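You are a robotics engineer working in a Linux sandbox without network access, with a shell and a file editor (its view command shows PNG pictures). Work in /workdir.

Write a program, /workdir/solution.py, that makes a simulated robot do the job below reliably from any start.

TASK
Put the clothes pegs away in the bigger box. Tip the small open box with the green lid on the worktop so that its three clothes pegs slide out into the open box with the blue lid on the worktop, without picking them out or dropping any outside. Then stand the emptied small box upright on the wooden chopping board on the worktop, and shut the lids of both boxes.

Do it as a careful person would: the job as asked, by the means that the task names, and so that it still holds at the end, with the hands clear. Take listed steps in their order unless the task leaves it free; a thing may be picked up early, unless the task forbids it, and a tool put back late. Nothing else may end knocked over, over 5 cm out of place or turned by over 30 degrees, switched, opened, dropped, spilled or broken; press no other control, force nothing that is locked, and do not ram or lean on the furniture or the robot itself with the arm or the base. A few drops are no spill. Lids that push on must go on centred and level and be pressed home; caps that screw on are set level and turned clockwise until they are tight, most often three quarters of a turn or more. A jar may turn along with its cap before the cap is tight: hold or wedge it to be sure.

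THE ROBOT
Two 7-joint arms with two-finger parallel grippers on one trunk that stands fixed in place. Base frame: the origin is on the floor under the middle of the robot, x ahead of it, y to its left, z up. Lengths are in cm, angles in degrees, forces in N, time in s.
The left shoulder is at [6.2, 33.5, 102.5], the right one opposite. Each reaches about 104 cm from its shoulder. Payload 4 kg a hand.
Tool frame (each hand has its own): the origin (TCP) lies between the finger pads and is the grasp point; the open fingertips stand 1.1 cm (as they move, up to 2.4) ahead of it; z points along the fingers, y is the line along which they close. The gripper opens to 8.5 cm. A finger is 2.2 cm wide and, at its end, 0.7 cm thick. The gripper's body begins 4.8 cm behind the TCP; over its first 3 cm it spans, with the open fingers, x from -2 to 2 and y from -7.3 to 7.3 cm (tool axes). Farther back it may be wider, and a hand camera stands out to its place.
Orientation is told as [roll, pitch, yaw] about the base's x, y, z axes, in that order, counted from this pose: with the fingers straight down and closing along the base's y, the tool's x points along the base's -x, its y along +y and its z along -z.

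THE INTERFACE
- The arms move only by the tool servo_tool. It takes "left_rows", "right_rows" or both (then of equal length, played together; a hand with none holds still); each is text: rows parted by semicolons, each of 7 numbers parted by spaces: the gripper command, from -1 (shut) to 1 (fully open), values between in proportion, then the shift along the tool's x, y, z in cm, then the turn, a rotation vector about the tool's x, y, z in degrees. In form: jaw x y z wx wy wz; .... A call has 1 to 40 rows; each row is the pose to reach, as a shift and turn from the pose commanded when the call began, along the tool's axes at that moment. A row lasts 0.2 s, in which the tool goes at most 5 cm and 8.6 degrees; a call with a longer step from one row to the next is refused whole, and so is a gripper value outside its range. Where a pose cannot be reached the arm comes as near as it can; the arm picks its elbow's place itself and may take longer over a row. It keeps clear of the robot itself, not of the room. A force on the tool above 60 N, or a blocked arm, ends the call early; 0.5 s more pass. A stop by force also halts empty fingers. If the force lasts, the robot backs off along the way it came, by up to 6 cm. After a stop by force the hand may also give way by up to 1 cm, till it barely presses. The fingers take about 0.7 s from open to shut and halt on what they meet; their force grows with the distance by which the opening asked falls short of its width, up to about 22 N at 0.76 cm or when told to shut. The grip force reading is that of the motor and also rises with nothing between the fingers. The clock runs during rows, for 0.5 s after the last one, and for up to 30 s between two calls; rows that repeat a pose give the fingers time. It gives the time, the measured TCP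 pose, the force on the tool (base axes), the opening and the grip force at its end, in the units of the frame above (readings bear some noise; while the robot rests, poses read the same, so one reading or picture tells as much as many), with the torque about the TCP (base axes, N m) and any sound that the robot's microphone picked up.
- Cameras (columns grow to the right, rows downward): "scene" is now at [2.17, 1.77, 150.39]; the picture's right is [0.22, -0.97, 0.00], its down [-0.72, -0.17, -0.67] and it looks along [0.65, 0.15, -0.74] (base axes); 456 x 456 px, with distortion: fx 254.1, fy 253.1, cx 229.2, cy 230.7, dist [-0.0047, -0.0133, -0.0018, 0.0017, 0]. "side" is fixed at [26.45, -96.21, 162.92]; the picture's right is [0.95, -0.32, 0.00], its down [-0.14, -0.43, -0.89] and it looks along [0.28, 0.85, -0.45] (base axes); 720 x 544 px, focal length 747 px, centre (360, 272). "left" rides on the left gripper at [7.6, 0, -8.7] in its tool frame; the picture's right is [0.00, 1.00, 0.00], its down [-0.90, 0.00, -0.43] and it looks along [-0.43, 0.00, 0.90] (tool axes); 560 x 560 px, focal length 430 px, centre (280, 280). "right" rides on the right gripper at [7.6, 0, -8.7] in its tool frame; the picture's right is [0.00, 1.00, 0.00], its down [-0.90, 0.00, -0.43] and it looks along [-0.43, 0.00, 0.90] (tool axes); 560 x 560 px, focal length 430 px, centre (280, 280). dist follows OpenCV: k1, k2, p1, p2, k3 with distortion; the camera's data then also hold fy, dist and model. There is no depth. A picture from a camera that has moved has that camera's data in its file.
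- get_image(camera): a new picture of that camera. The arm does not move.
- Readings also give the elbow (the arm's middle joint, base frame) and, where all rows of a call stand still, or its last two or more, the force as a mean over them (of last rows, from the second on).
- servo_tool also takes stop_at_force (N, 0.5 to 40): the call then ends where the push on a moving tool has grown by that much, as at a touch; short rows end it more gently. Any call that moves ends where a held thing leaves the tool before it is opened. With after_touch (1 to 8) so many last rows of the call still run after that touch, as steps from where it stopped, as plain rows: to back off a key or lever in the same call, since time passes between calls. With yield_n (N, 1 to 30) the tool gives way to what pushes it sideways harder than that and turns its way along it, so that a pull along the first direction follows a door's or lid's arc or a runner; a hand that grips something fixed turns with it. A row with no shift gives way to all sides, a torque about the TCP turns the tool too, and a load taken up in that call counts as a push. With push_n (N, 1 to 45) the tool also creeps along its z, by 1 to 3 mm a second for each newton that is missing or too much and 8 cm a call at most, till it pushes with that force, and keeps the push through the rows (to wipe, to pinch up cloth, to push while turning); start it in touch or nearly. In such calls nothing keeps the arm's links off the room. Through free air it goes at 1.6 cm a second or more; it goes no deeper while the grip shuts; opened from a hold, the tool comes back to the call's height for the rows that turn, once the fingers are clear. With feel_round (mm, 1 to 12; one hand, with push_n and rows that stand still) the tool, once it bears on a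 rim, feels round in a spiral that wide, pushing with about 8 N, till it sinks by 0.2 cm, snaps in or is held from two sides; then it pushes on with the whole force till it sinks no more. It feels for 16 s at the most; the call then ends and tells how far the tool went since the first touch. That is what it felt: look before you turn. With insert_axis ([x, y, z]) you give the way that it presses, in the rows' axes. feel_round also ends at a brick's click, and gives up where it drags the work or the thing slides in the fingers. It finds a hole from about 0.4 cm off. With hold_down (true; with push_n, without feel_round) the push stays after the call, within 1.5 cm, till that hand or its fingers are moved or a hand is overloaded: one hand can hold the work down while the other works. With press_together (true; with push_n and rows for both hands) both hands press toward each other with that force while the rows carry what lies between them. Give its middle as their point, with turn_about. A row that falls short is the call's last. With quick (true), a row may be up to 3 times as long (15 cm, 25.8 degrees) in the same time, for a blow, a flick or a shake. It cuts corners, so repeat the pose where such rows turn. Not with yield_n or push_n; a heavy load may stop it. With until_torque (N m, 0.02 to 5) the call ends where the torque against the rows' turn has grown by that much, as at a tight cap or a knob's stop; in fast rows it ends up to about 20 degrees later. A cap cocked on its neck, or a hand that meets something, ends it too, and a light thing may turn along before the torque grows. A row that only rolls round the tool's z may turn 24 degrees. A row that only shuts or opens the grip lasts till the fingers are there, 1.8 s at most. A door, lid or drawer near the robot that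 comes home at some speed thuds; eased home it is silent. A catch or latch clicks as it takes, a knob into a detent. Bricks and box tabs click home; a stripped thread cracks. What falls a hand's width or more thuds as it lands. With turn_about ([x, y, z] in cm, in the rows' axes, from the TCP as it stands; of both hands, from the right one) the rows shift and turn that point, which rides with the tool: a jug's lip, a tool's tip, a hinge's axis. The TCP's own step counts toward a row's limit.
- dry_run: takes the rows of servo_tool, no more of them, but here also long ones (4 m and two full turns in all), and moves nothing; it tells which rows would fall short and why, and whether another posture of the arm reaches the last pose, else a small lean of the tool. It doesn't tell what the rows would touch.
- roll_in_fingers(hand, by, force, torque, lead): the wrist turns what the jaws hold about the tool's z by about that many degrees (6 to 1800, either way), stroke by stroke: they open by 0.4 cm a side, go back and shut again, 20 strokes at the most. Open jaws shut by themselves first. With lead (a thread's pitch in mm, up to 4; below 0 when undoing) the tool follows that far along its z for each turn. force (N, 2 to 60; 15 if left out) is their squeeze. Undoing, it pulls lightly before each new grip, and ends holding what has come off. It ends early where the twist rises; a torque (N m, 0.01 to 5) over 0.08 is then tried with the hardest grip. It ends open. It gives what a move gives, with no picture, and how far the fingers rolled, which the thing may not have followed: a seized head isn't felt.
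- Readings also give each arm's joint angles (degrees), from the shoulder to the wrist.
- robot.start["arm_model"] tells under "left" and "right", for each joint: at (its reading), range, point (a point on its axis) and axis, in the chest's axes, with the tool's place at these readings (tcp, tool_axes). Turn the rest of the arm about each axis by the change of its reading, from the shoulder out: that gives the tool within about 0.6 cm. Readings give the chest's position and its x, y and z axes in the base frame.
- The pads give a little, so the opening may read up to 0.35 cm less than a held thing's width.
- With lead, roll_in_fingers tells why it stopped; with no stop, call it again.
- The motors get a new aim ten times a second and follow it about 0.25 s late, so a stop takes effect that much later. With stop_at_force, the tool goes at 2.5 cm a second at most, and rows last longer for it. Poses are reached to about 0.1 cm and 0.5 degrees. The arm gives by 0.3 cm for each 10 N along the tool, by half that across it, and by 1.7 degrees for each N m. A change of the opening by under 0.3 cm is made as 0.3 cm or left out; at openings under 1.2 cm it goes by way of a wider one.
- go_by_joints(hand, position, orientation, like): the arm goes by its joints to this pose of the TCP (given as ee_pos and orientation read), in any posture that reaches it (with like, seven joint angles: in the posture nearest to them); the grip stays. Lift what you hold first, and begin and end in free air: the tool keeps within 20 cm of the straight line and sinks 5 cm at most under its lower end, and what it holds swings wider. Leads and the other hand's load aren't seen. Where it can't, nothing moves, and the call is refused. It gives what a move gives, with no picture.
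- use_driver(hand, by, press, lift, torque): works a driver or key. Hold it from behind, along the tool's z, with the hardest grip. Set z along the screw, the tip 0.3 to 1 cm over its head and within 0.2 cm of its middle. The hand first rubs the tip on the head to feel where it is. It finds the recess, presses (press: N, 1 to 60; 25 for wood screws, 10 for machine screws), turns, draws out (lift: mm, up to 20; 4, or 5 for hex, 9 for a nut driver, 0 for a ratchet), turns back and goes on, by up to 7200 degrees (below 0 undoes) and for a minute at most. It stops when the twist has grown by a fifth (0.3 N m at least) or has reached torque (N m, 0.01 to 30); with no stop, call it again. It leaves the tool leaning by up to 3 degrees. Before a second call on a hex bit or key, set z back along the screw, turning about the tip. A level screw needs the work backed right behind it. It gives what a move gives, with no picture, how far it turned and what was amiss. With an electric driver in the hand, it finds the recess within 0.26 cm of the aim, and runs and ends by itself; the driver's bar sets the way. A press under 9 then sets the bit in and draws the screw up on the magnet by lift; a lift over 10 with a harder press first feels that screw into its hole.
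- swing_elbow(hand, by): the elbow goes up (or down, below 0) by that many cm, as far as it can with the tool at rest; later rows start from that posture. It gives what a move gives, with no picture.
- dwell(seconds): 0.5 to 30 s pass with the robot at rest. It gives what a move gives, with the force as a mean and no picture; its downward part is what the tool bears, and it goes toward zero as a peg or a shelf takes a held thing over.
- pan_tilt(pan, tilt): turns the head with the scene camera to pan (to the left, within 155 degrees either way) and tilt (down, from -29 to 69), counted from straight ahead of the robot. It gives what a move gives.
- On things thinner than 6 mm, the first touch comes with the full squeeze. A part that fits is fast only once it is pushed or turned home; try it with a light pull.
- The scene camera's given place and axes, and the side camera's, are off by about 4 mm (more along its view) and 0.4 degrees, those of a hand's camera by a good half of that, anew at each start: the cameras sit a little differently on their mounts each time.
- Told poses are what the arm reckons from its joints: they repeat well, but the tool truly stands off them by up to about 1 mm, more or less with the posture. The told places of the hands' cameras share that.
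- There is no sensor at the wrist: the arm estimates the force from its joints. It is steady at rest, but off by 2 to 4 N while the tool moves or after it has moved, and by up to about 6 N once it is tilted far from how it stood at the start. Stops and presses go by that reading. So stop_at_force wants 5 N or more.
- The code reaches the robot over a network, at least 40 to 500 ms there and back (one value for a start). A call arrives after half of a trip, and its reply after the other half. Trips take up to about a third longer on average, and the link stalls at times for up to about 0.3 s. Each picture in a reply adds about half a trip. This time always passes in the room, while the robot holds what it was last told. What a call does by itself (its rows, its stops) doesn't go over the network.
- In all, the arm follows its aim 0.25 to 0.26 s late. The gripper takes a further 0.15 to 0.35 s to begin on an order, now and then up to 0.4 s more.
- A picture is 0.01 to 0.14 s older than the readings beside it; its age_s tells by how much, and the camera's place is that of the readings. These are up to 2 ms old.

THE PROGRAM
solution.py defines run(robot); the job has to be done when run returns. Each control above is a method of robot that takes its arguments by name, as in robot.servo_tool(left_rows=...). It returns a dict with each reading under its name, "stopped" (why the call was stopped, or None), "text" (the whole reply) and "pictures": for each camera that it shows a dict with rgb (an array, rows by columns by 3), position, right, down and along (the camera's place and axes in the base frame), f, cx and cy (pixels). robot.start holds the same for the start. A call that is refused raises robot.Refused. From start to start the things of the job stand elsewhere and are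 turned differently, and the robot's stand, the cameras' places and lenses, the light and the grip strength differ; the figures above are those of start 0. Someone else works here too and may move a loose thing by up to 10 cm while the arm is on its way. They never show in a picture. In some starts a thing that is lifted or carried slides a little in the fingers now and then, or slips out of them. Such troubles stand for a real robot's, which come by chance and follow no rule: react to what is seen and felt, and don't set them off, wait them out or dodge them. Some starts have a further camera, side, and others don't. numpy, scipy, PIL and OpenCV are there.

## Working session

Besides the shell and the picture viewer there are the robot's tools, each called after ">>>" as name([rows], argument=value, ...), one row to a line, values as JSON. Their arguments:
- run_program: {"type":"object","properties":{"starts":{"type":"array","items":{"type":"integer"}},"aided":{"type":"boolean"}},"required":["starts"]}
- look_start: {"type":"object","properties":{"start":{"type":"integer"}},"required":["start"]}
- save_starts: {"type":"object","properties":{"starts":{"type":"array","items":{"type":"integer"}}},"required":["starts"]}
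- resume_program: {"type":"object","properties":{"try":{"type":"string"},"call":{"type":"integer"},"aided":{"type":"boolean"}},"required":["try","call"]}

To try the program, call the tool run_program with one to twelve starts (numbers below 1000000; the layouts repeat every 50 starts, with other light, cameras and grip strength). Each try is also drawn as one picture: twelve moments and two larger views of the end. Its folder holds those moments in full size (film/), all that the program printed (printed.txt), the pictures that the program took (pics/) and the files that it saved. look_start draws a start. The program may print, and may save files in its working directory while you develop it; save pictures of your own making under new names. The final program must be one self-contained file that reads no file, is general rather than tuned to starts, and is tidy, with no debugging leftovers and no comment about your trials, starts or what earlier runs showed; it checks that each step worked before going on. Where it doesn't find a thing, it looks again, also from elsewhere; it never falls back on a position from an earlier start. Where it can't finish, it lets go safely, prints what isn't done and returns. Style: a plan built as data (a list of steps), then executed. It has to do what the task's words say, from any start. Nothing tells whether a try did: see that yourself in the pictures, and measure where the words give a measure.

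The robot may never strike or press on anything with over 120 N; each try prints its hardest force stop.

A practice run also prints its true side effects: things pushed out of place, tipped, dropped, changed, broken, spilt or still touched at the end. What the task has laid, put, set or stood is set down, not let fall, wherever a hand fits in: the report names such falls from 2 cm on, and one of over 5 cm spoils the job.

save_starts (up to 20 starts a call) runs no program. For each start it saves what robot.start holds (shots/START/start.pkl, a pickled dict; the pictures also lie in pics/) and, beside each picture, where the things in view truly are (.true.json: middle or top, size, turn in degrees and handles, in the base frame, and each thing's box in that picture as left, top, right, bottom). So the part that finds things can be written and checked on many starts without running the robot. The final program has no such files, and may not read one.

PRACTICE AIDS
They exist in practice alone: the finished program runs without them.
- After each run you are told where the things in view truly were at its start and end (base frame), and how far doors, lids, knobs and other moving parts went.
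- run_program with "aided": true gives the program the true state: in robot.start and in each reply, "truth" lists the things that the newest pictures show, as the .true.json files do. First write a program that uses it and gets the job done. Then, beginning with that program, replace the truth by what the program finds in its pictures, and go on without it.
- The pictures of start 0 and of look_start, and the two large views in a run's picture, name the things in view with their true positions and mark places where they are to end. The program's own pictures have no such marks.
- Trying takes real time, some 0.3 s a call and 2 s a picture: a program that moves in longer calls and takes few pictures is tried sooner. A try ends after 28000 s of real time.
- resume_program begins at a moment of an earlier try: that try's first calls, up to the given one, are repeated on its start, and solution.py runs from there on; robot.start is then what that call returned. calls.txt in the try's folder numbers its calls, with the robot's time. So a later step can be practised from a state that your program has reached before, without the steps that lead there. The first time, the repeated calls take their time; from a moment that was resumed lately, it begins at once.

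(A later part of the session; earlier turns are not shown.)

View /workdir/mine/m.png

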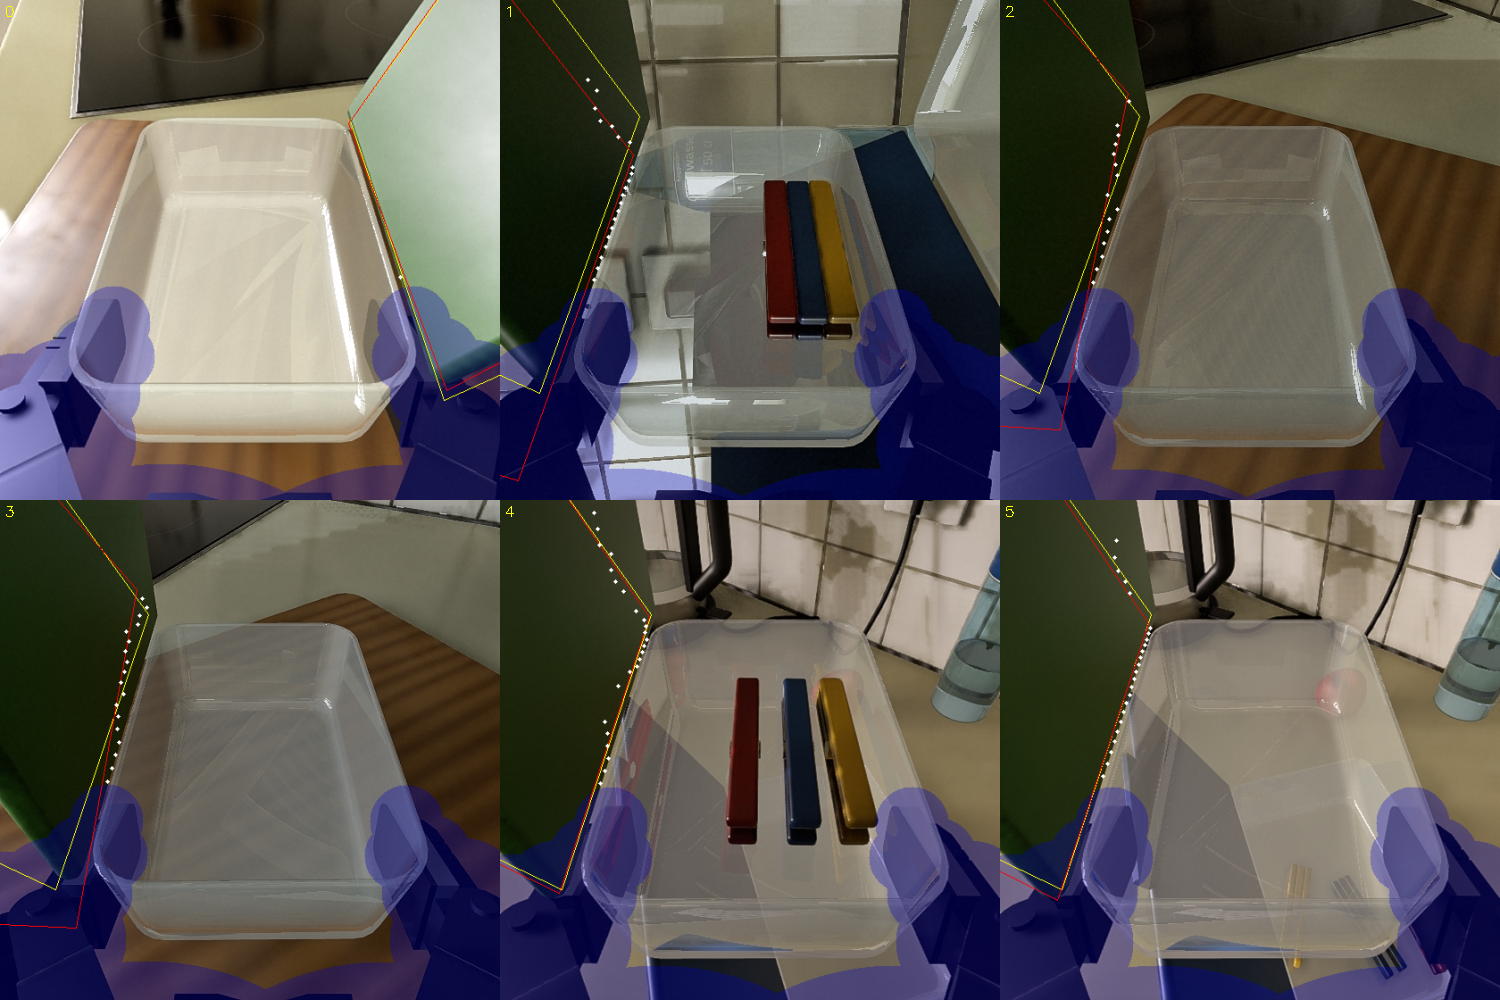

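```bash
cd /workdir; ls; wc -l src/*.py; cat src/e_job.py
```

```text
build.sh
cal.py
dbg.py
dbg2.py
dbg3.py
dev.py
dev.sh
dims.py
ds.py
ed.py
exp2.py
fc.py
fc2.py
geo.py
gset.py
kin.py
lg.sh
mall.sh
mine
mock.py
mont.py
ov.py
pegs.py
pics
pr.sh
prog.py
runs
shots
solution.py
src
st6.py
start0
summ.py
t1.py
t10.py
t11.py
t12.py
t13.py
t14.py
t15.py
t16.py
t17.py
t18.py
t19.py
t2.py
t3.py
t4.py
t5.py
t6.py
t7.py
t9.py
tab.py
tab2.py
tb.py
te.py
tf.py
tk.py
ts.py
tv.py
vis.py
wb.py
wrap.py
x1.py
  159 src/a_base.py
  322 src/b_vision.py
  273 src/c_robot.py
  254 src/d_plan.py
  651 src/e_job.py
 1659 total
# ---------------------------------------------------------------- the job

# Places to look at when a thing is not seen: how far in from the worktop's edge, y, and the hand's yaw.
LOOKOUTS = ((10, -28, -40), (32, -20, 20), (14, 0, 40), (20, 35, 20), (10, -28, 30))


def park_pose(arm):
    """Out of the way, with the hand's camera looking over the worktop."""
    return pointing((42, 38 * arm.outward, 133), -38 * arm.outward, 28)


class Job:
    """What is known about the room and the job, and the steps that carry the job on."""

    def __init__(self, robot):
        self.robot = robot
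        self.readings = dict(robot.start)
        self.arms = {name: Arm(robot, self.readings, name) for name in HANDS}
        self.parks = {name: list(arm.postures(park_pose(arm))) for name, arm in self.arms.items()}
        self.room = Room()
        self.surveyed = self.emptied = self.stood = self.pegs_seen = self.finished = False
        self.lids_touched, self.shut = set(), set()
        self.holder = None      # the arm that has the small box in its end grip
        self.side = 1           # the side of that hand on which the lid is
        self.grip = None        # that tool's pose in the small box's frame
        self.grip_seen = False  # whether the last look at that hand showed it
        self.misview = None     # how far the hand's camera misplaces the box, in the tool frame
        self.trail = None       # the poses through which that hand last carried the box
        self.pourings = self.resettings = 0
        self.first_views = {name: View(picture, self.outline()) for name, picture in robot.start['pictures'].items()}
        self.offsets = {name: finger_offsets(self.first_views[name], self.arms[name].pose) for name in HANDS}

    # ------------------------------------------------------------ looking

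    def outline(self, load=True):
        """What may hide things from a camera: the arms, and the small box if it is in a hand."""
        shapes = [arm.shape(arm.joints, hand_shape(arm.width / 4.25 - 1)) for arm in self.arms.values()]
        if load and self.holder is not None:
            shapes.append(moved_shape(self.holder.pose @ inverse(self.grip), rod((-3, 0, 2.2), (3, 0, 2.2), 3.8, 2)))
        return np.vstack(shapes)

    def view(self, camera, load=True):
        seen = self.robot.get_image(camera=camera)['pictures'][camera], self.outline(load), self.first_views[camera].tint
        if camera not in HANDS:
            return View(*seen)
        if self.arms[camera].width > 8.4:
            self.offsets[camera] += finger_offsets(View(*seen), self.arms[camera].pose)
        return View(*seen, float(np.median(self.offsets[camera])) if self.offsets[camera] else None)

    def look(self):
        return [self.view(camera) for camera in self.first_views]

    def other_looks(self, about, busy=None):
        """Views with the free hands out of the way, and then with one looking from place after place."""
        free = [arm for arm in self.arms.values() if arm is not busy and (self.emptied or arm is not self.holder)]
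        targets = [] if about is None else [(*about[:2], -30), (*about[:2], 40)]
        if busy is None:
            targets += [(self.room.edge + x, y, yaw) for x, y, yaw in LOOKOUTS]
        self.readings.update(self.robot.pan_tilt(pan=0.5 * math.degrees(math.atan2(targets[0][1], targets[0][0])), tilt=48))
        self.park(*free)
        yield self.look()
        for x, y, yaw in targets:
            poses = [pointing((x, y, WORKTOP + 10), yaw + change, pitch) @ shift(z=-distance)
                     for change in (0, -25, 25, -50, 50) for pitch in (40, 55) for distance in (30, 40)]
            ways = [Way(0.5 * i, [pose], [arm.name for arm in free]) for i, pose in enumerate(poses)
                    if self.room.clearance(hand_shape(OPEN), [pose]) > 4]
            for _, _, arm, joints in self.rank(ways)[:8]:
                route = self.free_way(arm, joints)
                if route is not None:
                    arm.swing(route)
                    views = self.look()
                    self.park(arm)
                    yield views
                    break

    def search(self, what, finder, views=None, about=None):
        """What the finder makes of the views; failing that, of others."""
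        for seen in itertools.chain([views or self.look()], self.other_looks(about)):
            found = finder(seen)
            if found is not None:
                return found
        self.surveyed = False
        raise Setback(f'no camera shows the {what}')

    def find(self, which, views):
        known = getattr(self.room, which)
        model, levels = (SMALL_BOX, (WORKTOP, BOARD_TOP)) if which == 'small' else (LUNCH_BOX, (WORKTOP,))
        angles = LID_ANGLES if known and which in self.lids_touched else (LID_OPEN,)
        return find_box(views, known or model, levels, angles, self.room)

    def note(self, which, box):
        """Keep a box's new place, and tell whether it is about where it was last known."""
        known = getattr(self.room, which) or box
        setattr(self.room, which, box)
        distance, angle = gap(known.pose, box.pose)
        return distance < 2.0 and angle < 8 and abs(box.lid - known.lid) < 15

    def locate(self, which, views=None):
        known = getattr(self.room, which)
        self.note(which, self.search(f'{which} box', lambda seen: self.find(which, seen), views, known and known.position))

    def recheck(self, which, busy, views=None):
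        """Look for a box past an arm that stays where it is, and tell whether the box has stayed too.

        It is taken to have stayed if every look is blocked and none speaks against it.
        """
        known, missed = getattr(self.room, which), False
        for seen in itertools.chain([views or self.look()], self.other_looks(known.position, busy)):
            if box := self.find(which, seen):
                return self.note(which, box)
            missed |= sum(lid_shares(view, known)[1] for view in seen) > 0.1
        if missed:
            self.surveyed = False
            raise Setback(f'the {which} box has gone out of sight')
        return True

    def locate_board(self, views=None):
        known = self.room.board
        self.room.board = self.search('chopping board', lambda seen: find_board(seen, known), views,
                                      None if known is None else known[:3, 3])

    def glance_at_board(self):
        """Keep the board's place up to date if it shows from where the cameras are, and tell whether it does."""
        board = find_board(self.look(), self.room.board)
        if board is not None:
            self.room.board = board
        return board is not None

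    def confirm(self, arm, which):
        """Before a hand goes on toward a box: make sure that neither box has moved since the way was planned."""
        views, other = self.look(), 'lunch' if which == 'small' else 'small'
        in_place = {which: self.recheck(which, arm, views)}
        if other == 'small' and self.holder:
            grip = self.grip
            self.feel_grip()
            distance, angle = gap(grip, self.grip)
            in_place[other] = distance < 0.6 and angle < 4 and arm.holds(BOX_WIDTHS)
        elif box := self.find(other, views):
            in_place[other] = self.note(other, box)
        for name, unmoved in in_place.items():
            if not unmoved:
                raise Setback(f'the {name} box is no longer where it was')

    # ------------------------------------------------------------ moving

    def other(self, arm):
        return next(other for other in self.arms.values() if other is not arm)

    def hand(self, arm):
        """An arm's hand, with what it holds, as few spheres in its tool frame."""
        return loaded_shape(self.room.small, self.grip)[::2] if arm is self.holder else hand_shape(arm.jaw)[::2]

    def arm_gaps(self, arm, postures, hand=None, others=None):
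        """For each posture, the least gap between the arm and the room, the other arm or itself.

        The hand counts against the room only if its shape is given. The hand's height over the worktop is told too.
        """
        other, room = self.other(arm), replace(self.room, small=None) if self.holder else self.room
        theirs = other.shape(other.joints if others is None else others, self.hand(other) if other is self.holder else SLIM_HAND)
        spheres = np.stack([arm.shape(joints, SLIM_HAND if hand is None else hand) for joints in postures])
        points, radii, links = spheres[..., :3], spheres[..., 3], LINK_SPHERES
        apart = (cdist(points.reshape(-1, 3), theirs[:, :3]) - theirs[:, 3]).min(-1).reshape(radii.shape) - 3.0 - radii
        folded = np.linalg.norm(points[:, links:, None] - points[:, None, :7:2], axis=-1).min(2) - radii[:, links:] - 8.0
        height = (points[:, links:, 2] - radii[:, links:]).min(1) - WORKTOP
        if hand is None:
            points, radii = points[:, :links], radii[:, :links]
        clear = np.minimum(room.distance(points) - radii, np.maximum(room.back_distance(points) - radii, 1.6))
        return np.c_[np.min([clear.min(1), apart.min(1), folded.min(1)], 0), height]

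    def parked(self, arm):
        return gap(arm.pose, park_pose(arm))[0] < 3

    def strain(self, arm, poses, joints):
        """How hard it is for the arm to follow the poses from this posture; None if it cannot."""
        path, other = arm.track(poses, joints), self.other(arm)
        others = other.joints if self.parked(other) else self.parks[other.name][0]
        spare = -1.0 if path is None else self.arm_gaps(arm, [*path[::2], path[-1]], others=others)[:, 0].min()
        if spare < 0.6:
            return None
        haste = np.abs(np.diff(path, axis=0, prepend=path[:1])).max()
        from_lock = np.hypot(path[:, 5], 0.5 * (np.abs(path[:, 4]) - 90)).min()
        return (0.15 * max(0, 25 - arm.slack(path)) + 0.1 * max(0, haste - 16) + 0.6 * max(0, 4 - spare)
                + 0.15 * max(0, 24 - from_lock))

    def able(self, poses):
        """The hands that could follow the poses."""
        return [name for name, arm in self.arms.items()
                if any(self.strain(arm, poses, joints) is not None for joints in arm.postures(poses[0]))]

    def free_way(self, arm, goal):
        """Postures through which the arm swings clear of everything to the goal, high if it can; or None."""
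        hand, start = self.hand(arm), arm.joints
        if self.arm_gaps(arm, [goal], hand)[0, 0] < -0.3:
            return None
        stops = [start, goal, *self.parks[arm.name]]
        for end, (back, up) in itertools.product((start, goal), ((0, 10), (10, 2), (10, 12), (22, 12))):
            tool = arm.chain(end)[0]
            track = arm.track([tool, shift(-back, 0, up) @ tool], end)
            stops += [] if track is None else [track[-1]]
        random = np.random.default_rng(0)
        for count, height in ((100, 15), (200, 11), (200, 0), (300, 0)):
            low, high = np.minimum(start, goal) - count / 5, np.maximum(start, goal) + count / 5
            drawn = [random.uniform(low, high, (count // 2, 7)), *(random.normal(end, 15, (count // 10, 7)) for end in (start, goal))]
            low[:4], high[:4] = (-60, -20, -40, 70), (90, 30, 20, 125)
            drawn = np.clip(np.vstack([*drawn, random.uniform(low, high, (count, 7))]), arm.low + 8, arm.high - 8)
            way = clear_way(np.vstack([stops, drawn]),
                            lambda postures: self.arm_gaps(arm, postures, hand) - (0, height), 10 * count)
            if way is not None:
                return way
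        return None

    def park(self, *arms):
        for arm in arms:
            if self.parked(arm):
                continue
            postures = sorted(self.parks[arm.name], key=lambda joints: np.abs(joints - arm.joints).sum())
            way = next(filter(None, (self.free_way(arm, joints) for joints in postures[:2])), None)
            if way is None:
                raise Setback(f'the {arm.name} arm has no clear way back')
            arm.swing(way)

    def rank(self, ways, limit=250):
        """Of ways in order of cost, those that an arm can follow, as (cost, way, arm, first posture), the cheapest first."""
        ranked = []
        for way in itertools.islice(ways, limit):
            if len(ranked) > 3 and way.cost > ranked[0][0]:
                break
            for arm in (self.arms[name] for name in way.hands):
                for joints in arm.postures(way.poses[0]):
                    strain = self.strain(arm, way.poses, joints)
                    if strain is not None:
                        ranked.append((way.cost + strain + 0.004 * np.abs(joints - arm.joints).max(), way, arm, joints))
            ranked.sort(key=lambda entry: entry[0])
        return ranked

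    def swing_to(self, ranked):
        """Bring a hand to the first pose of the best way that it can get to. The way tells which hand."""
        for _, way, arm, joints in ranked[:12]:
            self.park(self.other(arm))
            route = self.strain(arm, way.poses, joints) is not None and self.free_way(arm, joints)
            if route:
                arm.swing(route)
                return replace(way, hands=[arm.name])
        return None

    def go_to_start(self, ranked, purpose, jaw=OPEN):
        way = self.swing_to(ranked)
        if way is None:
            raise Setback(f'no arm can {purpose}')
        arm = self.arms[way.hands[0]]
        if arm.jaw != jaw:
            arm.grip(jaw)
        return arm, way

    def close_in(self, arm, which, poses, halts, **pace):
        """Go through poses about a box as far as the last halt, with a look at each. Gives them as they lie by then."""
        for first, halt in zip((0, *halts), halts):
            if arm.follow(poses[first:halt + 1], **pace):
                self.lids_touched.add(which)
                raise Setback(f'the hand met something on its way to the {which} box')
            before = getattr(self.room, which).pose
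            self.confirm(arm, which)
            poses = [getattr(self.room, which).pose @ inverse(before) @ pose for pose in poses]
        return poses

    def set_down(self, arm, pose):
        """Lower what the hand holds until it bears on what is below."""
        arm.follow([shift(z=0.8) @ pose], step=0.5, force=14)
        arm.follow([shift(z=-1.0) @ pose], step=0.15, force=8)
< truncated lines 340-404 >
...n')
        self.feel_grip()
        self.set_down(self.holder, way.detail @ self.level_grip())
        self.release()

    def release(self):
        """Let go of the small box, which is taken to stand under the hand."""
        if self.sits_badly(0.6):
            self.lids_touched.add('small')
        arm, self.holder, self.trail = self.holder, None, None
        box = replace(self.room.small, pose=arm.pose @ inverse(self.grip))
        level = BOARD_TOP if self.room.on_board(box, -4.0) else WORKTOP
        self.room.small = replace(box, pose=spot_pose([*box.position[:2], level, heading(box.pose)]))
        self.draw_off(arm)

    def draw_off(self, arm):
        """Open the hand and draw it off the small box, below the lid. If the box catches between the fingers, put it back."""
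        too_high = arm.pose[2, 3] - (self.room.small.pose @ end_grip(1))[2, 3]
        start = shift(z=-too_high if arm.width > BOX_WIDTHS[0] and too_high > 0.3 else 0) @ arm.pose
        ahead = turn('z', heading(start @ POINT_AHEAD))
        high, low = (shift(*place(ahead, (x, 0, z))) @ start for x, z in END_APPROACH[:2])
        for attempt in range(4):
            if attempt:
                self.lids_touched.add('small')
                arm.grip(SHUT)
                arm.follow([start], step=0.8)
            arm.grip(OPEN)
            arm.follow([start, low], step=0.35)
            self.recheck('small', arm)
            tip = (inverse(self.room.small.pose) @ low)[:3, 3]
            if self.room.small.side_distance(tip) > 0.3 or tip[2] > SMALL_BOX.height + 3:
                arm.follow([high], step=1.5)
                return
        raise Setback('the small box stays caught between the fingers')

    def move_by_rim(self, goal):
        """Pinch a wall of the small box and stand the box at another pose."""
        arm, way = self.go_to_start(self.rank(sorted(rim_moves(self.room, goal))), 'move the small box by its rim', AJAR)
        grip = way.detail
        try:
            _, above, start = self.close_in(arm, 'small', way.poses[:3], (0, 1))
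            if arm.follow([above, start], step=0.6, force=10):
                raise Setback('the fingers met something above the rim')
            arm.grip(SHUT)
            if not arm.holds(PINCH_WIDTHS):
                raise Setback('the fingers missed the rim')
            route = between([shift(z=1) @ start, *way.poses[3:-2], shift(z=1) @ goal @ grip], 2.0, 6.0)
            try:
                arm.follow(route)
            except Setback:
                if arm.holds(PINCH_WIDTHS):
                    arm.retrace(route)
                    self.set_down(arm, start)
                raise
            self.set_down(arm, goal @ grip)
            self.room.small = replace(self.room.small, pose=goal)
        finally:
            arm.grip(AJAR)
            arm.follow([shift(z=6) @ arm.pose])
            self.recheck('small', arm)

    # ------------------------------------------------------------ the steps

    def stand_back(self):
        """Stand the small box down if it is in a hand, and take the hands away."""
        if self.holder is not None:
            self.put_down()
        self.park(*self.arms.values())

    def survey(self):
        """With the hands out of the way, find everything and see how far the job has come."""
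        self.room.edge = self.search("worktop's edge", find_edge, list(self.first_views.values()))
        self.stand_back()
        views = self.look()
        self.locate_board(views)
        for which in ('lunch', 'small'):
            self.locate(which, views)
            if abs(getattr(self.room, which).lid) > 8:
                self.shut.discard(which)
        self.stood = self.emptied and self.room.on_board(self.room.small, 0.0)
        self.surveyed = True

    def grips(self, side):
        """Ways to the end grip: where the small box stands, and at a few places where it could be stood."""
        room = self.room

        def approach(stand, cost):
            poses = end_approach(replace(room.small, pose=stand), side)
            clear = replace(room, small=None).clearance(hand_shape(OPEN), poses) > 0.05
            hands = self.able(poses) if clear and abs(heading(stand @ facing(side))) < 100 else ()
            return hands and Way(cost, poses, hands, stand if cost else None)

        ways = [approach(room.small.pose, 0.0)]
        for yaw in (0, -30, 30, -60, 60):
            anew = (approach(stand, 4.0 + 3 * self.resettings + 0.01 * abs(yaw))
                    for stand in itertools.islice(free_stands(room, side, yaw), 12))
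            ways.append(next((way for way in anew if way and any(
                self.able(move.poses) for move in rim_moves(room, way.detail))), None))
        return filter(None, ways)

    def courses(self):
        """Ways to grip the small box, carry it to the lunch box and tip it, the cheapest first."""
        rest, pairs, able = replace(self.room, small=None), [], {}
        for side in (1, -1):
            pairs += itertools.product(self.grips(side), pours(self.room, self.room.small, side, end_grip(side)), [side])
        for grip, pour, side in sorted(pairs, key=lambda pair: pair[0].cost + pair[1].cost):
            if id(pour) not in able:
                able[id(pour)] = self.able(pour.poses)
            hands = [hand for hand in grip.hands if hand in able[id(pour)]]
            shape = loaded_shape(self.room.small, end_grip(side))
            routes = carry_routes(rest, shape, grip.poses[-1], pour.poses[0], inverse(end_grip(side)))
            for route in routes if hands else ():
                yield Way(grip.cost + pour.cost, [*grip.poses, *route, *pour.poses], hands, (side, grip.detail))

    def last_grips(self):
        """Ways to grip the emptied box with a hand that reaches the board, the cheapest first."""
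        ways = []
        for side in (1, -1):
            stands = itertools.islice(self.good_stands(side), 12)
            reach = {hand for _, pose in stands for hand in self.able([pose @ end_grip(side)])}
            ways += [Way(grip.cost, grip.poses, reach.intersection(grip.hands), (side, grip.detail)) for grip in self.grips(side)]
        return sorted(ways)

    def take(self):
        """Take the small box by one end, first standing it anew if what follows needs that."""
        ranked = self.rank(self.last_grips() if self.emptied else self.courses())
        if not ranked:
            self.surveyed = False
            raise Setback('no arm can take the small box and go on with it')
        if ranked[0][1].detail[1] is not None:
            self.move_by_rim(ranked[0][1].detail[1])
            self.resettings += 1
            return
        arm, way = self.go_to_start([entry for entry in ranked if entry[1].detail[1] is None], 'grip the small box')
        side = way.detail[0]
        try:
            _, low, grasp = self.close_in(arm, 'small', way.poses[:3], (0, 1), step=2.0)
        except Setback:
            arm.follow([shift(z=7) @ arm.pose], step=1.5)
            raise
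        try:
            if arm.follow([low, grasp], step=0.35, force=12):
                raise Setback('the hand met something on its way round the small box')
            arm.grip(SHUT)
            if not arm.holds(BOX_WIDTHS):
                raise Setback('the fingers missed the small box')
            self.holder, self.side, self.grip, self.misview = arm, side, end_grip(side), np.eye(4)
            self.feel_grip()
            if self.sits_badly(1.5, 10):
                raise Setback('the small box sits badly in the hand')
            self.grip, self.misview = end_grip(side), inverse(self.grip) @ end_grip(side)
        except Setback:
            self.holder = None
            self.draw_off(arm)
            raise

    def pour(self):
        arm = self.holder
        self.feel_grip()
        if self.sits_badly():
            self.put_down()
            raise Setback('the small box has slid in the fingers')
        rolls = (*POUR_ROLLS[:-1], POUR_ROLLS[-1] + 8 * min(self.pourings, 2))
        way = self.carry(pours(self.room, self.room.small, self.side, self.grip, rolls))
        if way is None:
            self.put_down()
            raise Setback(f'the {arm.name} arm cannot tip the small box over the lunch box')
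        poses = way.poses
        try:
            poses = self.close_in(arm, 'lunch', poses, (0, 2, 4), step=1.0, swing=5.0)
            self.pourings += 1
            arm.follow(poses[4:] + [poses[-1]] * 4, step=0.6, swing=2.2)
        finally:
            if arm.width > PINCH_WIDTHS[0]:
                arm.retrace(poses, step=1.5)
        view = self.view(arm.name, load=False)
        if peg_share(view, self.feel_grip(view)) > 0.03:
            raise Setback('a peg is still in the small box')
        self.emptied = True

    def good_stands(self, side):
        """The stands on the board where a hand could get at the small box's lid, even if the box ends a little turned."""
        small = self.room.small
        for cost, pose in board_stands(self.room, small, side):
            rooms = (replace(self.room, small=replace(small, pose=pose @ turn('z', error))) for error in (-4, 4))
            if small.lid < LID_HANDOVER + 20 or all(any(self.able(way.poses) for way in lid_pinches(room)) for room in rooms):
                yield cost, pose

    def stand(self):
        arm = self.holder
        seen = self.glance_at_board()
        self.feel_grip()

        def ways(height):
            return (Way(cost, [shift(z=height) @ pose @ self.level_grip()], [arm.name], pose)
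                    for cost, pose in self.good_stands(self.side))

        way = self.carry(ways(3)) or self.swing_to(self.rank(ways(8)))
        if way is None:
            self.put_down()
            raise Setback('the hand that had the small box cannot reach the board')
        if not (self.glance_at_board() or seen):
            self.locate_board()
            raise Setback('the board was hidden')
        if not self.room.on_board(replace(self.room.small, pose=way.detail), 1.5):
            raise Setback('the board is no longer where it was')
        self.feel_grip()
        self.set_down(arm, way.detail @ self.level_grip())
        self.release()
        if self.room.small.position[2] < BOARD_TOP - 0.5 or not self.room.on_board(self.room.small, 0.5):
            raise Setback('the small box does not stand on the board')
        self.stood = True

    def see_pegs(self):
        def pegs(views):
            self.note('lunch', self.find('lunch', views) or self.room.lunch)
            return any(peg_share(view, self.room.lunch) > 0.005 for view in views) or None

        self.pegs_seen = self.search('pegs in the lunch box', pegs, about=self.room.lunch.position)

    def turn_small_lid(self):
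        """The light box would slide away from a push, so its lid is held and turned."""
        ranked = self.rank(sorted(lid_pinches(self.room)))
        self.stood = bool(ranked)
        arm, way = self.go_to_start(ranked, 'reach the green lid', AJAR)
        try:
            poses = self.close_in(arm, 'small', way.poses, (0, 1), step=2.0)
            self.lids_touched.add('small')
            if arm.follow(poses[1:3], step=0.6, force=10):
                raise Setback('the fingers met the green lid')
            arm.grip(SHUT)
            if not arm.holds(PINCH_WIDTHS):
                raise Setback('the fingers missed the green lid')
            if arm.follow(poses[2:-1], step=0.5, swing=4.0, force=20):
                raise Setback('the green lid does not turn freely')
            self.room.small = replace(self.room.small, lid=LID_HANDOVER)
        finally:
            arm.grip(AJAR - 0.25)
            arm.follow([arm.pose @ shift(z=-6)], step=1.5)
        self.park(arm)
        self.locate('small')

    def push_lid(self, which):
        box = getattr(self.room, which)
        arm, way = self.go_to_start(self.rank(sorted(lid_pushes(self.room, box))), f'reach the {box.colour} lid', SHUT)
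        clicks = arm.clicks
        try:
            *poses, home, _ = self.close_in(arm, which, way.poses, (0, 1, 2), step=0.5, force=14)
            self.lids_touched.add(which)
            touched = arm.follow(poses[2:], step=0.5, force=14) or arm.follow([shift(z=-2.2) @ home], step=0.2, force=9)
            pressed = touched and arm.pose[2, 3] < home[2, 3] + 0.45
            setattr(self.room, which, replace(getattr(self.room, which), lid=0.0))
        finally:
            arm.follow([shift(z=4) @ arm.pose @ shift(z=-3)])
        self.park(arm)
        self.locate(which)
        if not (pressed or arm.clicks > clicks) or abs(getattr(self.room, which).lid) > 8:
            raise Setback(f'the {box.colour} lid has not shut')
        self.shut.add(which)

    def shut_small(self):
        if self.room.small.lid > LID_HANDOVER + 20:
            self.turn_small_lid()
        if self.room.small.lid > LID_HANDOVER + 20:
            raise Setback('the green lid has not turned')
        self.push_lid('small')

    def shut_lunch(self):
        self.locate('lunch')
        self.push_lid('lunch')

    def finish(self):
        self.survey()
        self.finished = self.stood and len(self.shut) == 2


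# ---------------------------------------------------------------- the plan

@dataclass(frozen=True)
class Step:
    text: str
    action: object
    done: object
    tries: int


PLAN = [
    Step('find the boxes and the board', Job.survey, lambda job: job.surveyed, 5),
    Step('take the small box', Job.take, lambda job: job.stood or job.holder is not None, 12),
    Step('tip the pegs into the lunch box', Job.pour, lambda job: job.emptied, 8),
    Step('stand the small box on the board', Job.stand, lambda job: job.stood, 6),
    Step('see that the pegs lie in the lunch box', Job.see_pegs, lambda job: job.pegs_seen, 2),
    Step('shut the small box', Job.shut_small, lambda job: 'small' in job.shut, 6),
    Step('shut the lunch box', Job.shut_lunch, lambda job: 'lunch' in job.shut, 6),
    Step('take the hands away and check', Job.finish, lambda job: job.finished, 3),
]


def run(robot):
    """Always do the first step of the plan that is not done, until all are or one has no tries left."""
    job = Job(robot)
    tries = {step: step.tries for step in PLAN}
    while undone := [step for step in PLAN if not step.done(job)]:
        step = undone[0]
        if not tries[step]:
            try:
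                job.stand_back()
            except (Setback, robot.Refused) as trouble:
                print(f'while letting go: {trouble}')
            print('Not done: ' + '; '.join(step.text for step in undone) + '.')
            return
        tries[step] -= 1
        try:
            step.action(job)
        except (Setback, robot.Refused) as trouble:
            print(f'{step.text}: {trouble}')
            job.lids_touched.update(('small', 'lunch'))
    print('The pegs are in the lunch box, the small box stands on the board and both lids are shut.')
```

```bash
cd /workdir; sed -n 255,335p src/e_job.py; cat wrap.py
```

```text
    def close_in(self, arm, which, poses, halts, **pace):
        """Go through poses about a box as far as the last halt, with a look at each. Gives them as they lie by then."""
        for first, halt in zip((0, *halts), halts):
            if arm.follow(poses[first:halt + 1], **pace):
                self.lids_touched.add(which)
                raise Setback(f'the hand met something on its way to the {which} box')
            before = getattr(self.room, which).pose
            self.confirm(arm, which)
            poses = [getattr(self.room, which).pose @ inverse(before) @ pose for pose in poses]
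        return poses

    def set_down(self, arm, pose):
        """Lower what the hand holds until it bears on what is below."""
        arm.follow([shift(z=0.8) @ pose], step=0.5, force=14)
        arm.follow([shift(z=-1.0) @ pose], step=0.15, force=8)

    # ------------------------------------------------------------ the small box in the hand

    def feel_grip(self, view=None):
        """Make sure that the small box is in the hand, and see how it sits there."""
        arm = self.holder
        if arm.width < PINCH_WIDTHS[0]:
            self.lids_touched.add('small')
            self.release()
            raise Setback('the small box has slipped out of the hand')
        view, tool, small = view or self.view(arm.name, load=False), arm.pose @ self.misview, self.room.small
        for drop, pitch in itertools.product((0, 2), (0, -12, 12, -24, 24)):
            def moved(v, drop=drop, pitch=pitch):
                slid = shift(v[0] - drop, v[1], v[2]) @ turn('y', pitch + v[3]) @ turn('x', v[4])
                return replace(small, pose=tool @ slid @ inverse(self.grip), lid=small.lid + v[5])
            fit = fit_lid([view], moved(np.zeros(6)), moved, [1.0, 0.1, 1.0, 10.0, 1.0, 1.5])
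            self.grip_seen = fit.support >= (20 if drop or pitch else 15)
            if self.grip_seen:
                self.grip = inverse(fit.box.pose) @ tool
                break
        return replace(small, pose=arm.pose @ inverse(self.grip))

    def sits_badly(self, distance=1.0, angle=8):
        """Whether the small box sits farther than this from how the end grip should hold it."""
        near = np.less(gap(self.grip, end_grip(self.side)), (distance, angle)).all()
        return not (near and self.grip_seen and self.holder.holds(BOX_WIDTHS))

    def level_grip(self):
        """The grip that the small box has once it stands: the fingers may stay where they are, but it turns level."""
        grip = end_grip(self.side)
        grip[:3, 3] = self.grip[:3, 3]
        return grip

    def carry(self, ways):
        """Carry the small box to the first pose of the best way that its arm can go on with, if there is one."""
        arm, rest = self.holder, replace(self.room, small=None)
        shape, best = loaded_shape(self.room.small, self.grip), None
        for way in ways:
            if best and way.cost > best[0]:
                break
            if next(arm.postures(way.poses[0]), None) is None:
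                continue
            for route in carry_routes(rest, shape, arm.pose, way.poses[0], inverse(self.grip)):
                strain = self.strain(arm, [arm.pose, *route, *way.poses], arm.joints)
                if strain is not None and (best is None or way.cost + strain < best[0]):
                    best = way.cost + strain, way, route
        if best is not None:
            self.trail = [shift(z=1) @ arm.pose, *best[2]]
            arm.follow(best[2], step=2.5, swing=5.0)

    def put_down(self):
        """Stand the small box on a free part of the worktop, if need be after going back the way that it came."""
        def ways():
            small = self.room.small = self.feel_grip()
            stands = (pose for yaw in (heading(small.pose @ facing(self.side)), 0, -30, 30)
                      for pose in itertools.islice(free_stands(self.room, self.side, yaw), 8))
            return (Way(0.1 * i, [shift(z=3) @ pose @ self.level_grip()], detail=pose) for i, pose in enumerate(stands))

        way = self.carry(ways())
        if way is None and self.trail:
            self.holder.retrace(self.trail, step=2.5, swing=5.0)
            way = self.carry(ways())
        if way is None:
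            raise Setback('there is no room to put the small box down')
        self.feel_grip()


# ---- development wrapper
np.set_printoptions(precision=1,suppress=True,linewidth=220)
_run=run
NOSIDE=False
SLIP=[]
def run(robot):
    import time,traceback
    f=open('log.txt','w');S={'t':0,'truth':{},'pic':0,'n':0}
    def L(*a): print(f"[{S['n']:3d} {S['t']:6.1f}]",*a,file=f,flush=True)
    def note(o):
        S['n']+=1
        S['t']=o.get('time',S['t'])
        for t in o.get('truth') or []:
            if t['name']!='clothes peg': S['truth'][t['name']]=t
        if o.get('truth'): S['pegs']=[t['centre'] for t in o['truth'] if t['name']=='clothes peg']
        if o.get('truth') and 'job' in S and S['job'].emptied and 'lunch box' in S['truth']:
            b=S['truth']['lunch box'];P=inverse(spot_pose([*b['centre'][:2],92,b['yaw']]))
            ins=[bool((np.abs(place(P,c))<[8.5,6,4]).all()) for c in S['pegs']]
            S['in']=max(S.get('in',0),sum(ins));S['out']=max(S.get('out',0),len(ins)-sum(ins))
    note(robot.start);S['n']=0;S['seed']=S['truth'].get('lunch box',{'centre':[0]})['centre'][0]
    class R:
        Refused=robot.Refused
        start=dict(robot.start,pictures={k:v for k,v in robot.start['pictures'].items() if k!='side' or not NOSIDE})
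        def __getattr__(s,n):
            def g(**k):
                try: o=getattr(robot,n)(**k)
                except robot.Refused as e: L(n,'REFUSED',e);raise
                note(o)
                if n=='swing_elbow': L('   ELBOW',k,np.array(o[k['hand']+'_elbow']),np.array(o[k['hand']+'_joint angles']),o['stopped'] or '',o['text'][:100].replace('\n',' '))
                return o
            return g
        def get_image(s,camera):
            o=robot.get_image(camera=camera);note(o);S['pic']+=1;L('   pic',S['pic'],camera);return o
        def go_by_joints(s,**k):
            try: o=robot.go_by_joints(**k)
            except robot.Refused as e: L('joints REFUSED',k['hand'],np.array(k['like']),e);raise
            note(o);h=k['hand'];q=np.array(o[h+'_joint angles'])
            L('   joints',h[0],np.array(o[h+'_ee_pos']),q,'dq %.0f'%np.abs(q-k['like']).max(),o['stopped'] or '');return o
        def servo_tool(s,**k):
            h='left' if 'left_rows' in k else 'right';a=S['job'].arms[h];p0=a.pose;q0=a.joints
            rows=[list(map(float,r.split())) for r in k[h+'_rows'].split(';')]
            job=S['job']
            if SLIP and not S.get('slipped') and job.holder is a and rows[-1][0]<0 and len(rows)>3 and 'stop_at_force' not in k:
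                when,H=SLIP[round(S['seed']*10)%len(SLIP)]
                zs=[place(p0@from_vectors(r[1:4],r[4:])@inverse(job.grip),[0,0,0])[2]-92 for r in rows]
                if when=='lift' and not job.emptied: i=next((i for i,z in enumerate(zs) if z>=H),None)
                elif when=='board' and job.emptied: i=len(zs)-1 if zs[-1]<H+1.3 else None
                elif when=='mid' and job.emptied: i=len(zs)//2
                else: i=None
                if i is not None:
                    S['slipped']=True;key=h+'_rows'
                    robot.servo_tool(**{key:';'.join(k[key].split(';')[:i+1])})
                    robot.servo_tool(**{key:';'.join(['1 0 0 0 0 0 0']*6)})
                    o=robot.servo_tool(**{key:';'.join(['-1 0 0 0 0 0 0']*4)});note(o);S['n']+=2
                    L('SETBACK (injected slip)',when,'at %.1f'%zs[i],'w',o[h+'_width'])
                    return dict(o,stopped='slipped')
            try: o=robot.servo_tool(**k)
            except robot.Refused as e: L('servo REFUSED',e);raise
            note(o)
            ps=[p0@from_vectors(r[1:4],r[4:]) for r in rows];tr=a.track([p0,*ps],q0);q=np.array(o[h+'_joint angles'])
            heard=[l for l in o['text'].split('\n') if 'heard' in l]
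            L('   servo',h[0],len(rows),'j%.1f'%rows[-1][0],np.array(o[h+'_ee_pos']),'err',np.array(o[h+'_ee_pos'])-ps[-1][:3,3],'F',np.array(o[h+'_ft_force']),'w',o[h+'_width'],q,'dq',None if tr is None else '%.0f'%np.abs(q-tr[-1]).max(),{x:y for x,y in k.items() if 'rows' not in x} or '',(o['stopped'] or '')[:90],*heard)
            return o
    def wrapm(name,after=None):
        old=getattr(Job,name)
        def new(s,*a,**k):
            S['job']=s;t=time.process_time()
            r=old(s,*a,**k)
            if after: after(s,r,a,k,time.process_time()-t)
            return r
        setattr(Job,name,new)
    def cmp(box,which):
        n={'small':'snack box','lunch':'lunch box'}[which];t=S['truth'].get(n);l=S['truth'].get(n+' lid')
        e=''
        if t: e=f"ERR {box.position[:2]-t['centre'][:2]} {wrap(heading(box.pose)-t['yaw']):.1f} lid {l and round(box.lid-l['now'],1)} tilt {t['tilt']}"
        return f"{which} {box.position} {heading(box.pose):.1f} lid {box.lid:.1f} {e}"
    wrapm('locate',lambda s,r,a,k,t:L('  locate',True,cmp(getattr(s.room,a[0]),a[0]),'%.1fs'%t))
    wrapm('recheck',lambda s,r,a,k,t:L('  locate',r,cmp(getattr(s.room,a[0]),a[0]),'%.1fs'%t))
    def ab(s,r,a,k,t):
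        b=S['truth'].get('bamboo chopping board');L('  board',s.room.board[:2,3],round(heading(s.room.board)),b and (b['centre'][:2],b['yaw']),'edge',s.room.edge)
    wrapm('locate_board',ab)
    def fg(s,r,a,k,t):
        d=inverse(end_grip(s.side))@s.grip;tt=S['truth'].get('snack box')
        s.grip_seen or L('SETBACK (NOFIT)');L('  grip',d[:3,3],rotation_vector(d),tt and place(r.pose,[0,0,2.25])-tt['centre'],'pegs',S.get('pegs'))
    wrapm('feel_grip',fg)
    def gs(s,r,a,k,t):
        z=r[1].poses[0][:3,2];L('  way',a[1],r[0].name,'c%.1f'%r[1].cost,'yaw %.0f pitch %.0f'%(math.degrees(math.atan2(z[1],z[0])),-math.degrees(math.asin(max(-1,z[2])))),'%.1fs'%t)
    wrapm('go_to_start',gs)
    wrapm('carry',lambda s,r,a,k,t:r and L('  carry','reach over the lunch box' if len(r.poses)>1 else 'to board','c%.1f'%r.cost,r.detail if isinstance(r.detail,tuple) else '','%.1fs'%t))
    global peg_share,PLAN
    ops=peg_share
    def ps(*a):
        r=ops(*a);L('  peg share %.3f'%r if a[1].colour=='green' else '  lunch pegs %.3f'%r);return r
    peg_share=ps
    def st(step):
        def act(job):
            S['job']=job;L('STEP',step.text)
            try: step.action(job)
            except Exception as e: L('SETBACK',e);raise
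        return replace(step,action=act)
    PLAN=[st(s) for s in PLAN]
    try: _run(R())
    except Exception: L(traceback.format_exc());raise
    finally: L('END');print('pegs in',S.get('in'),'out',S.get('out'))
```

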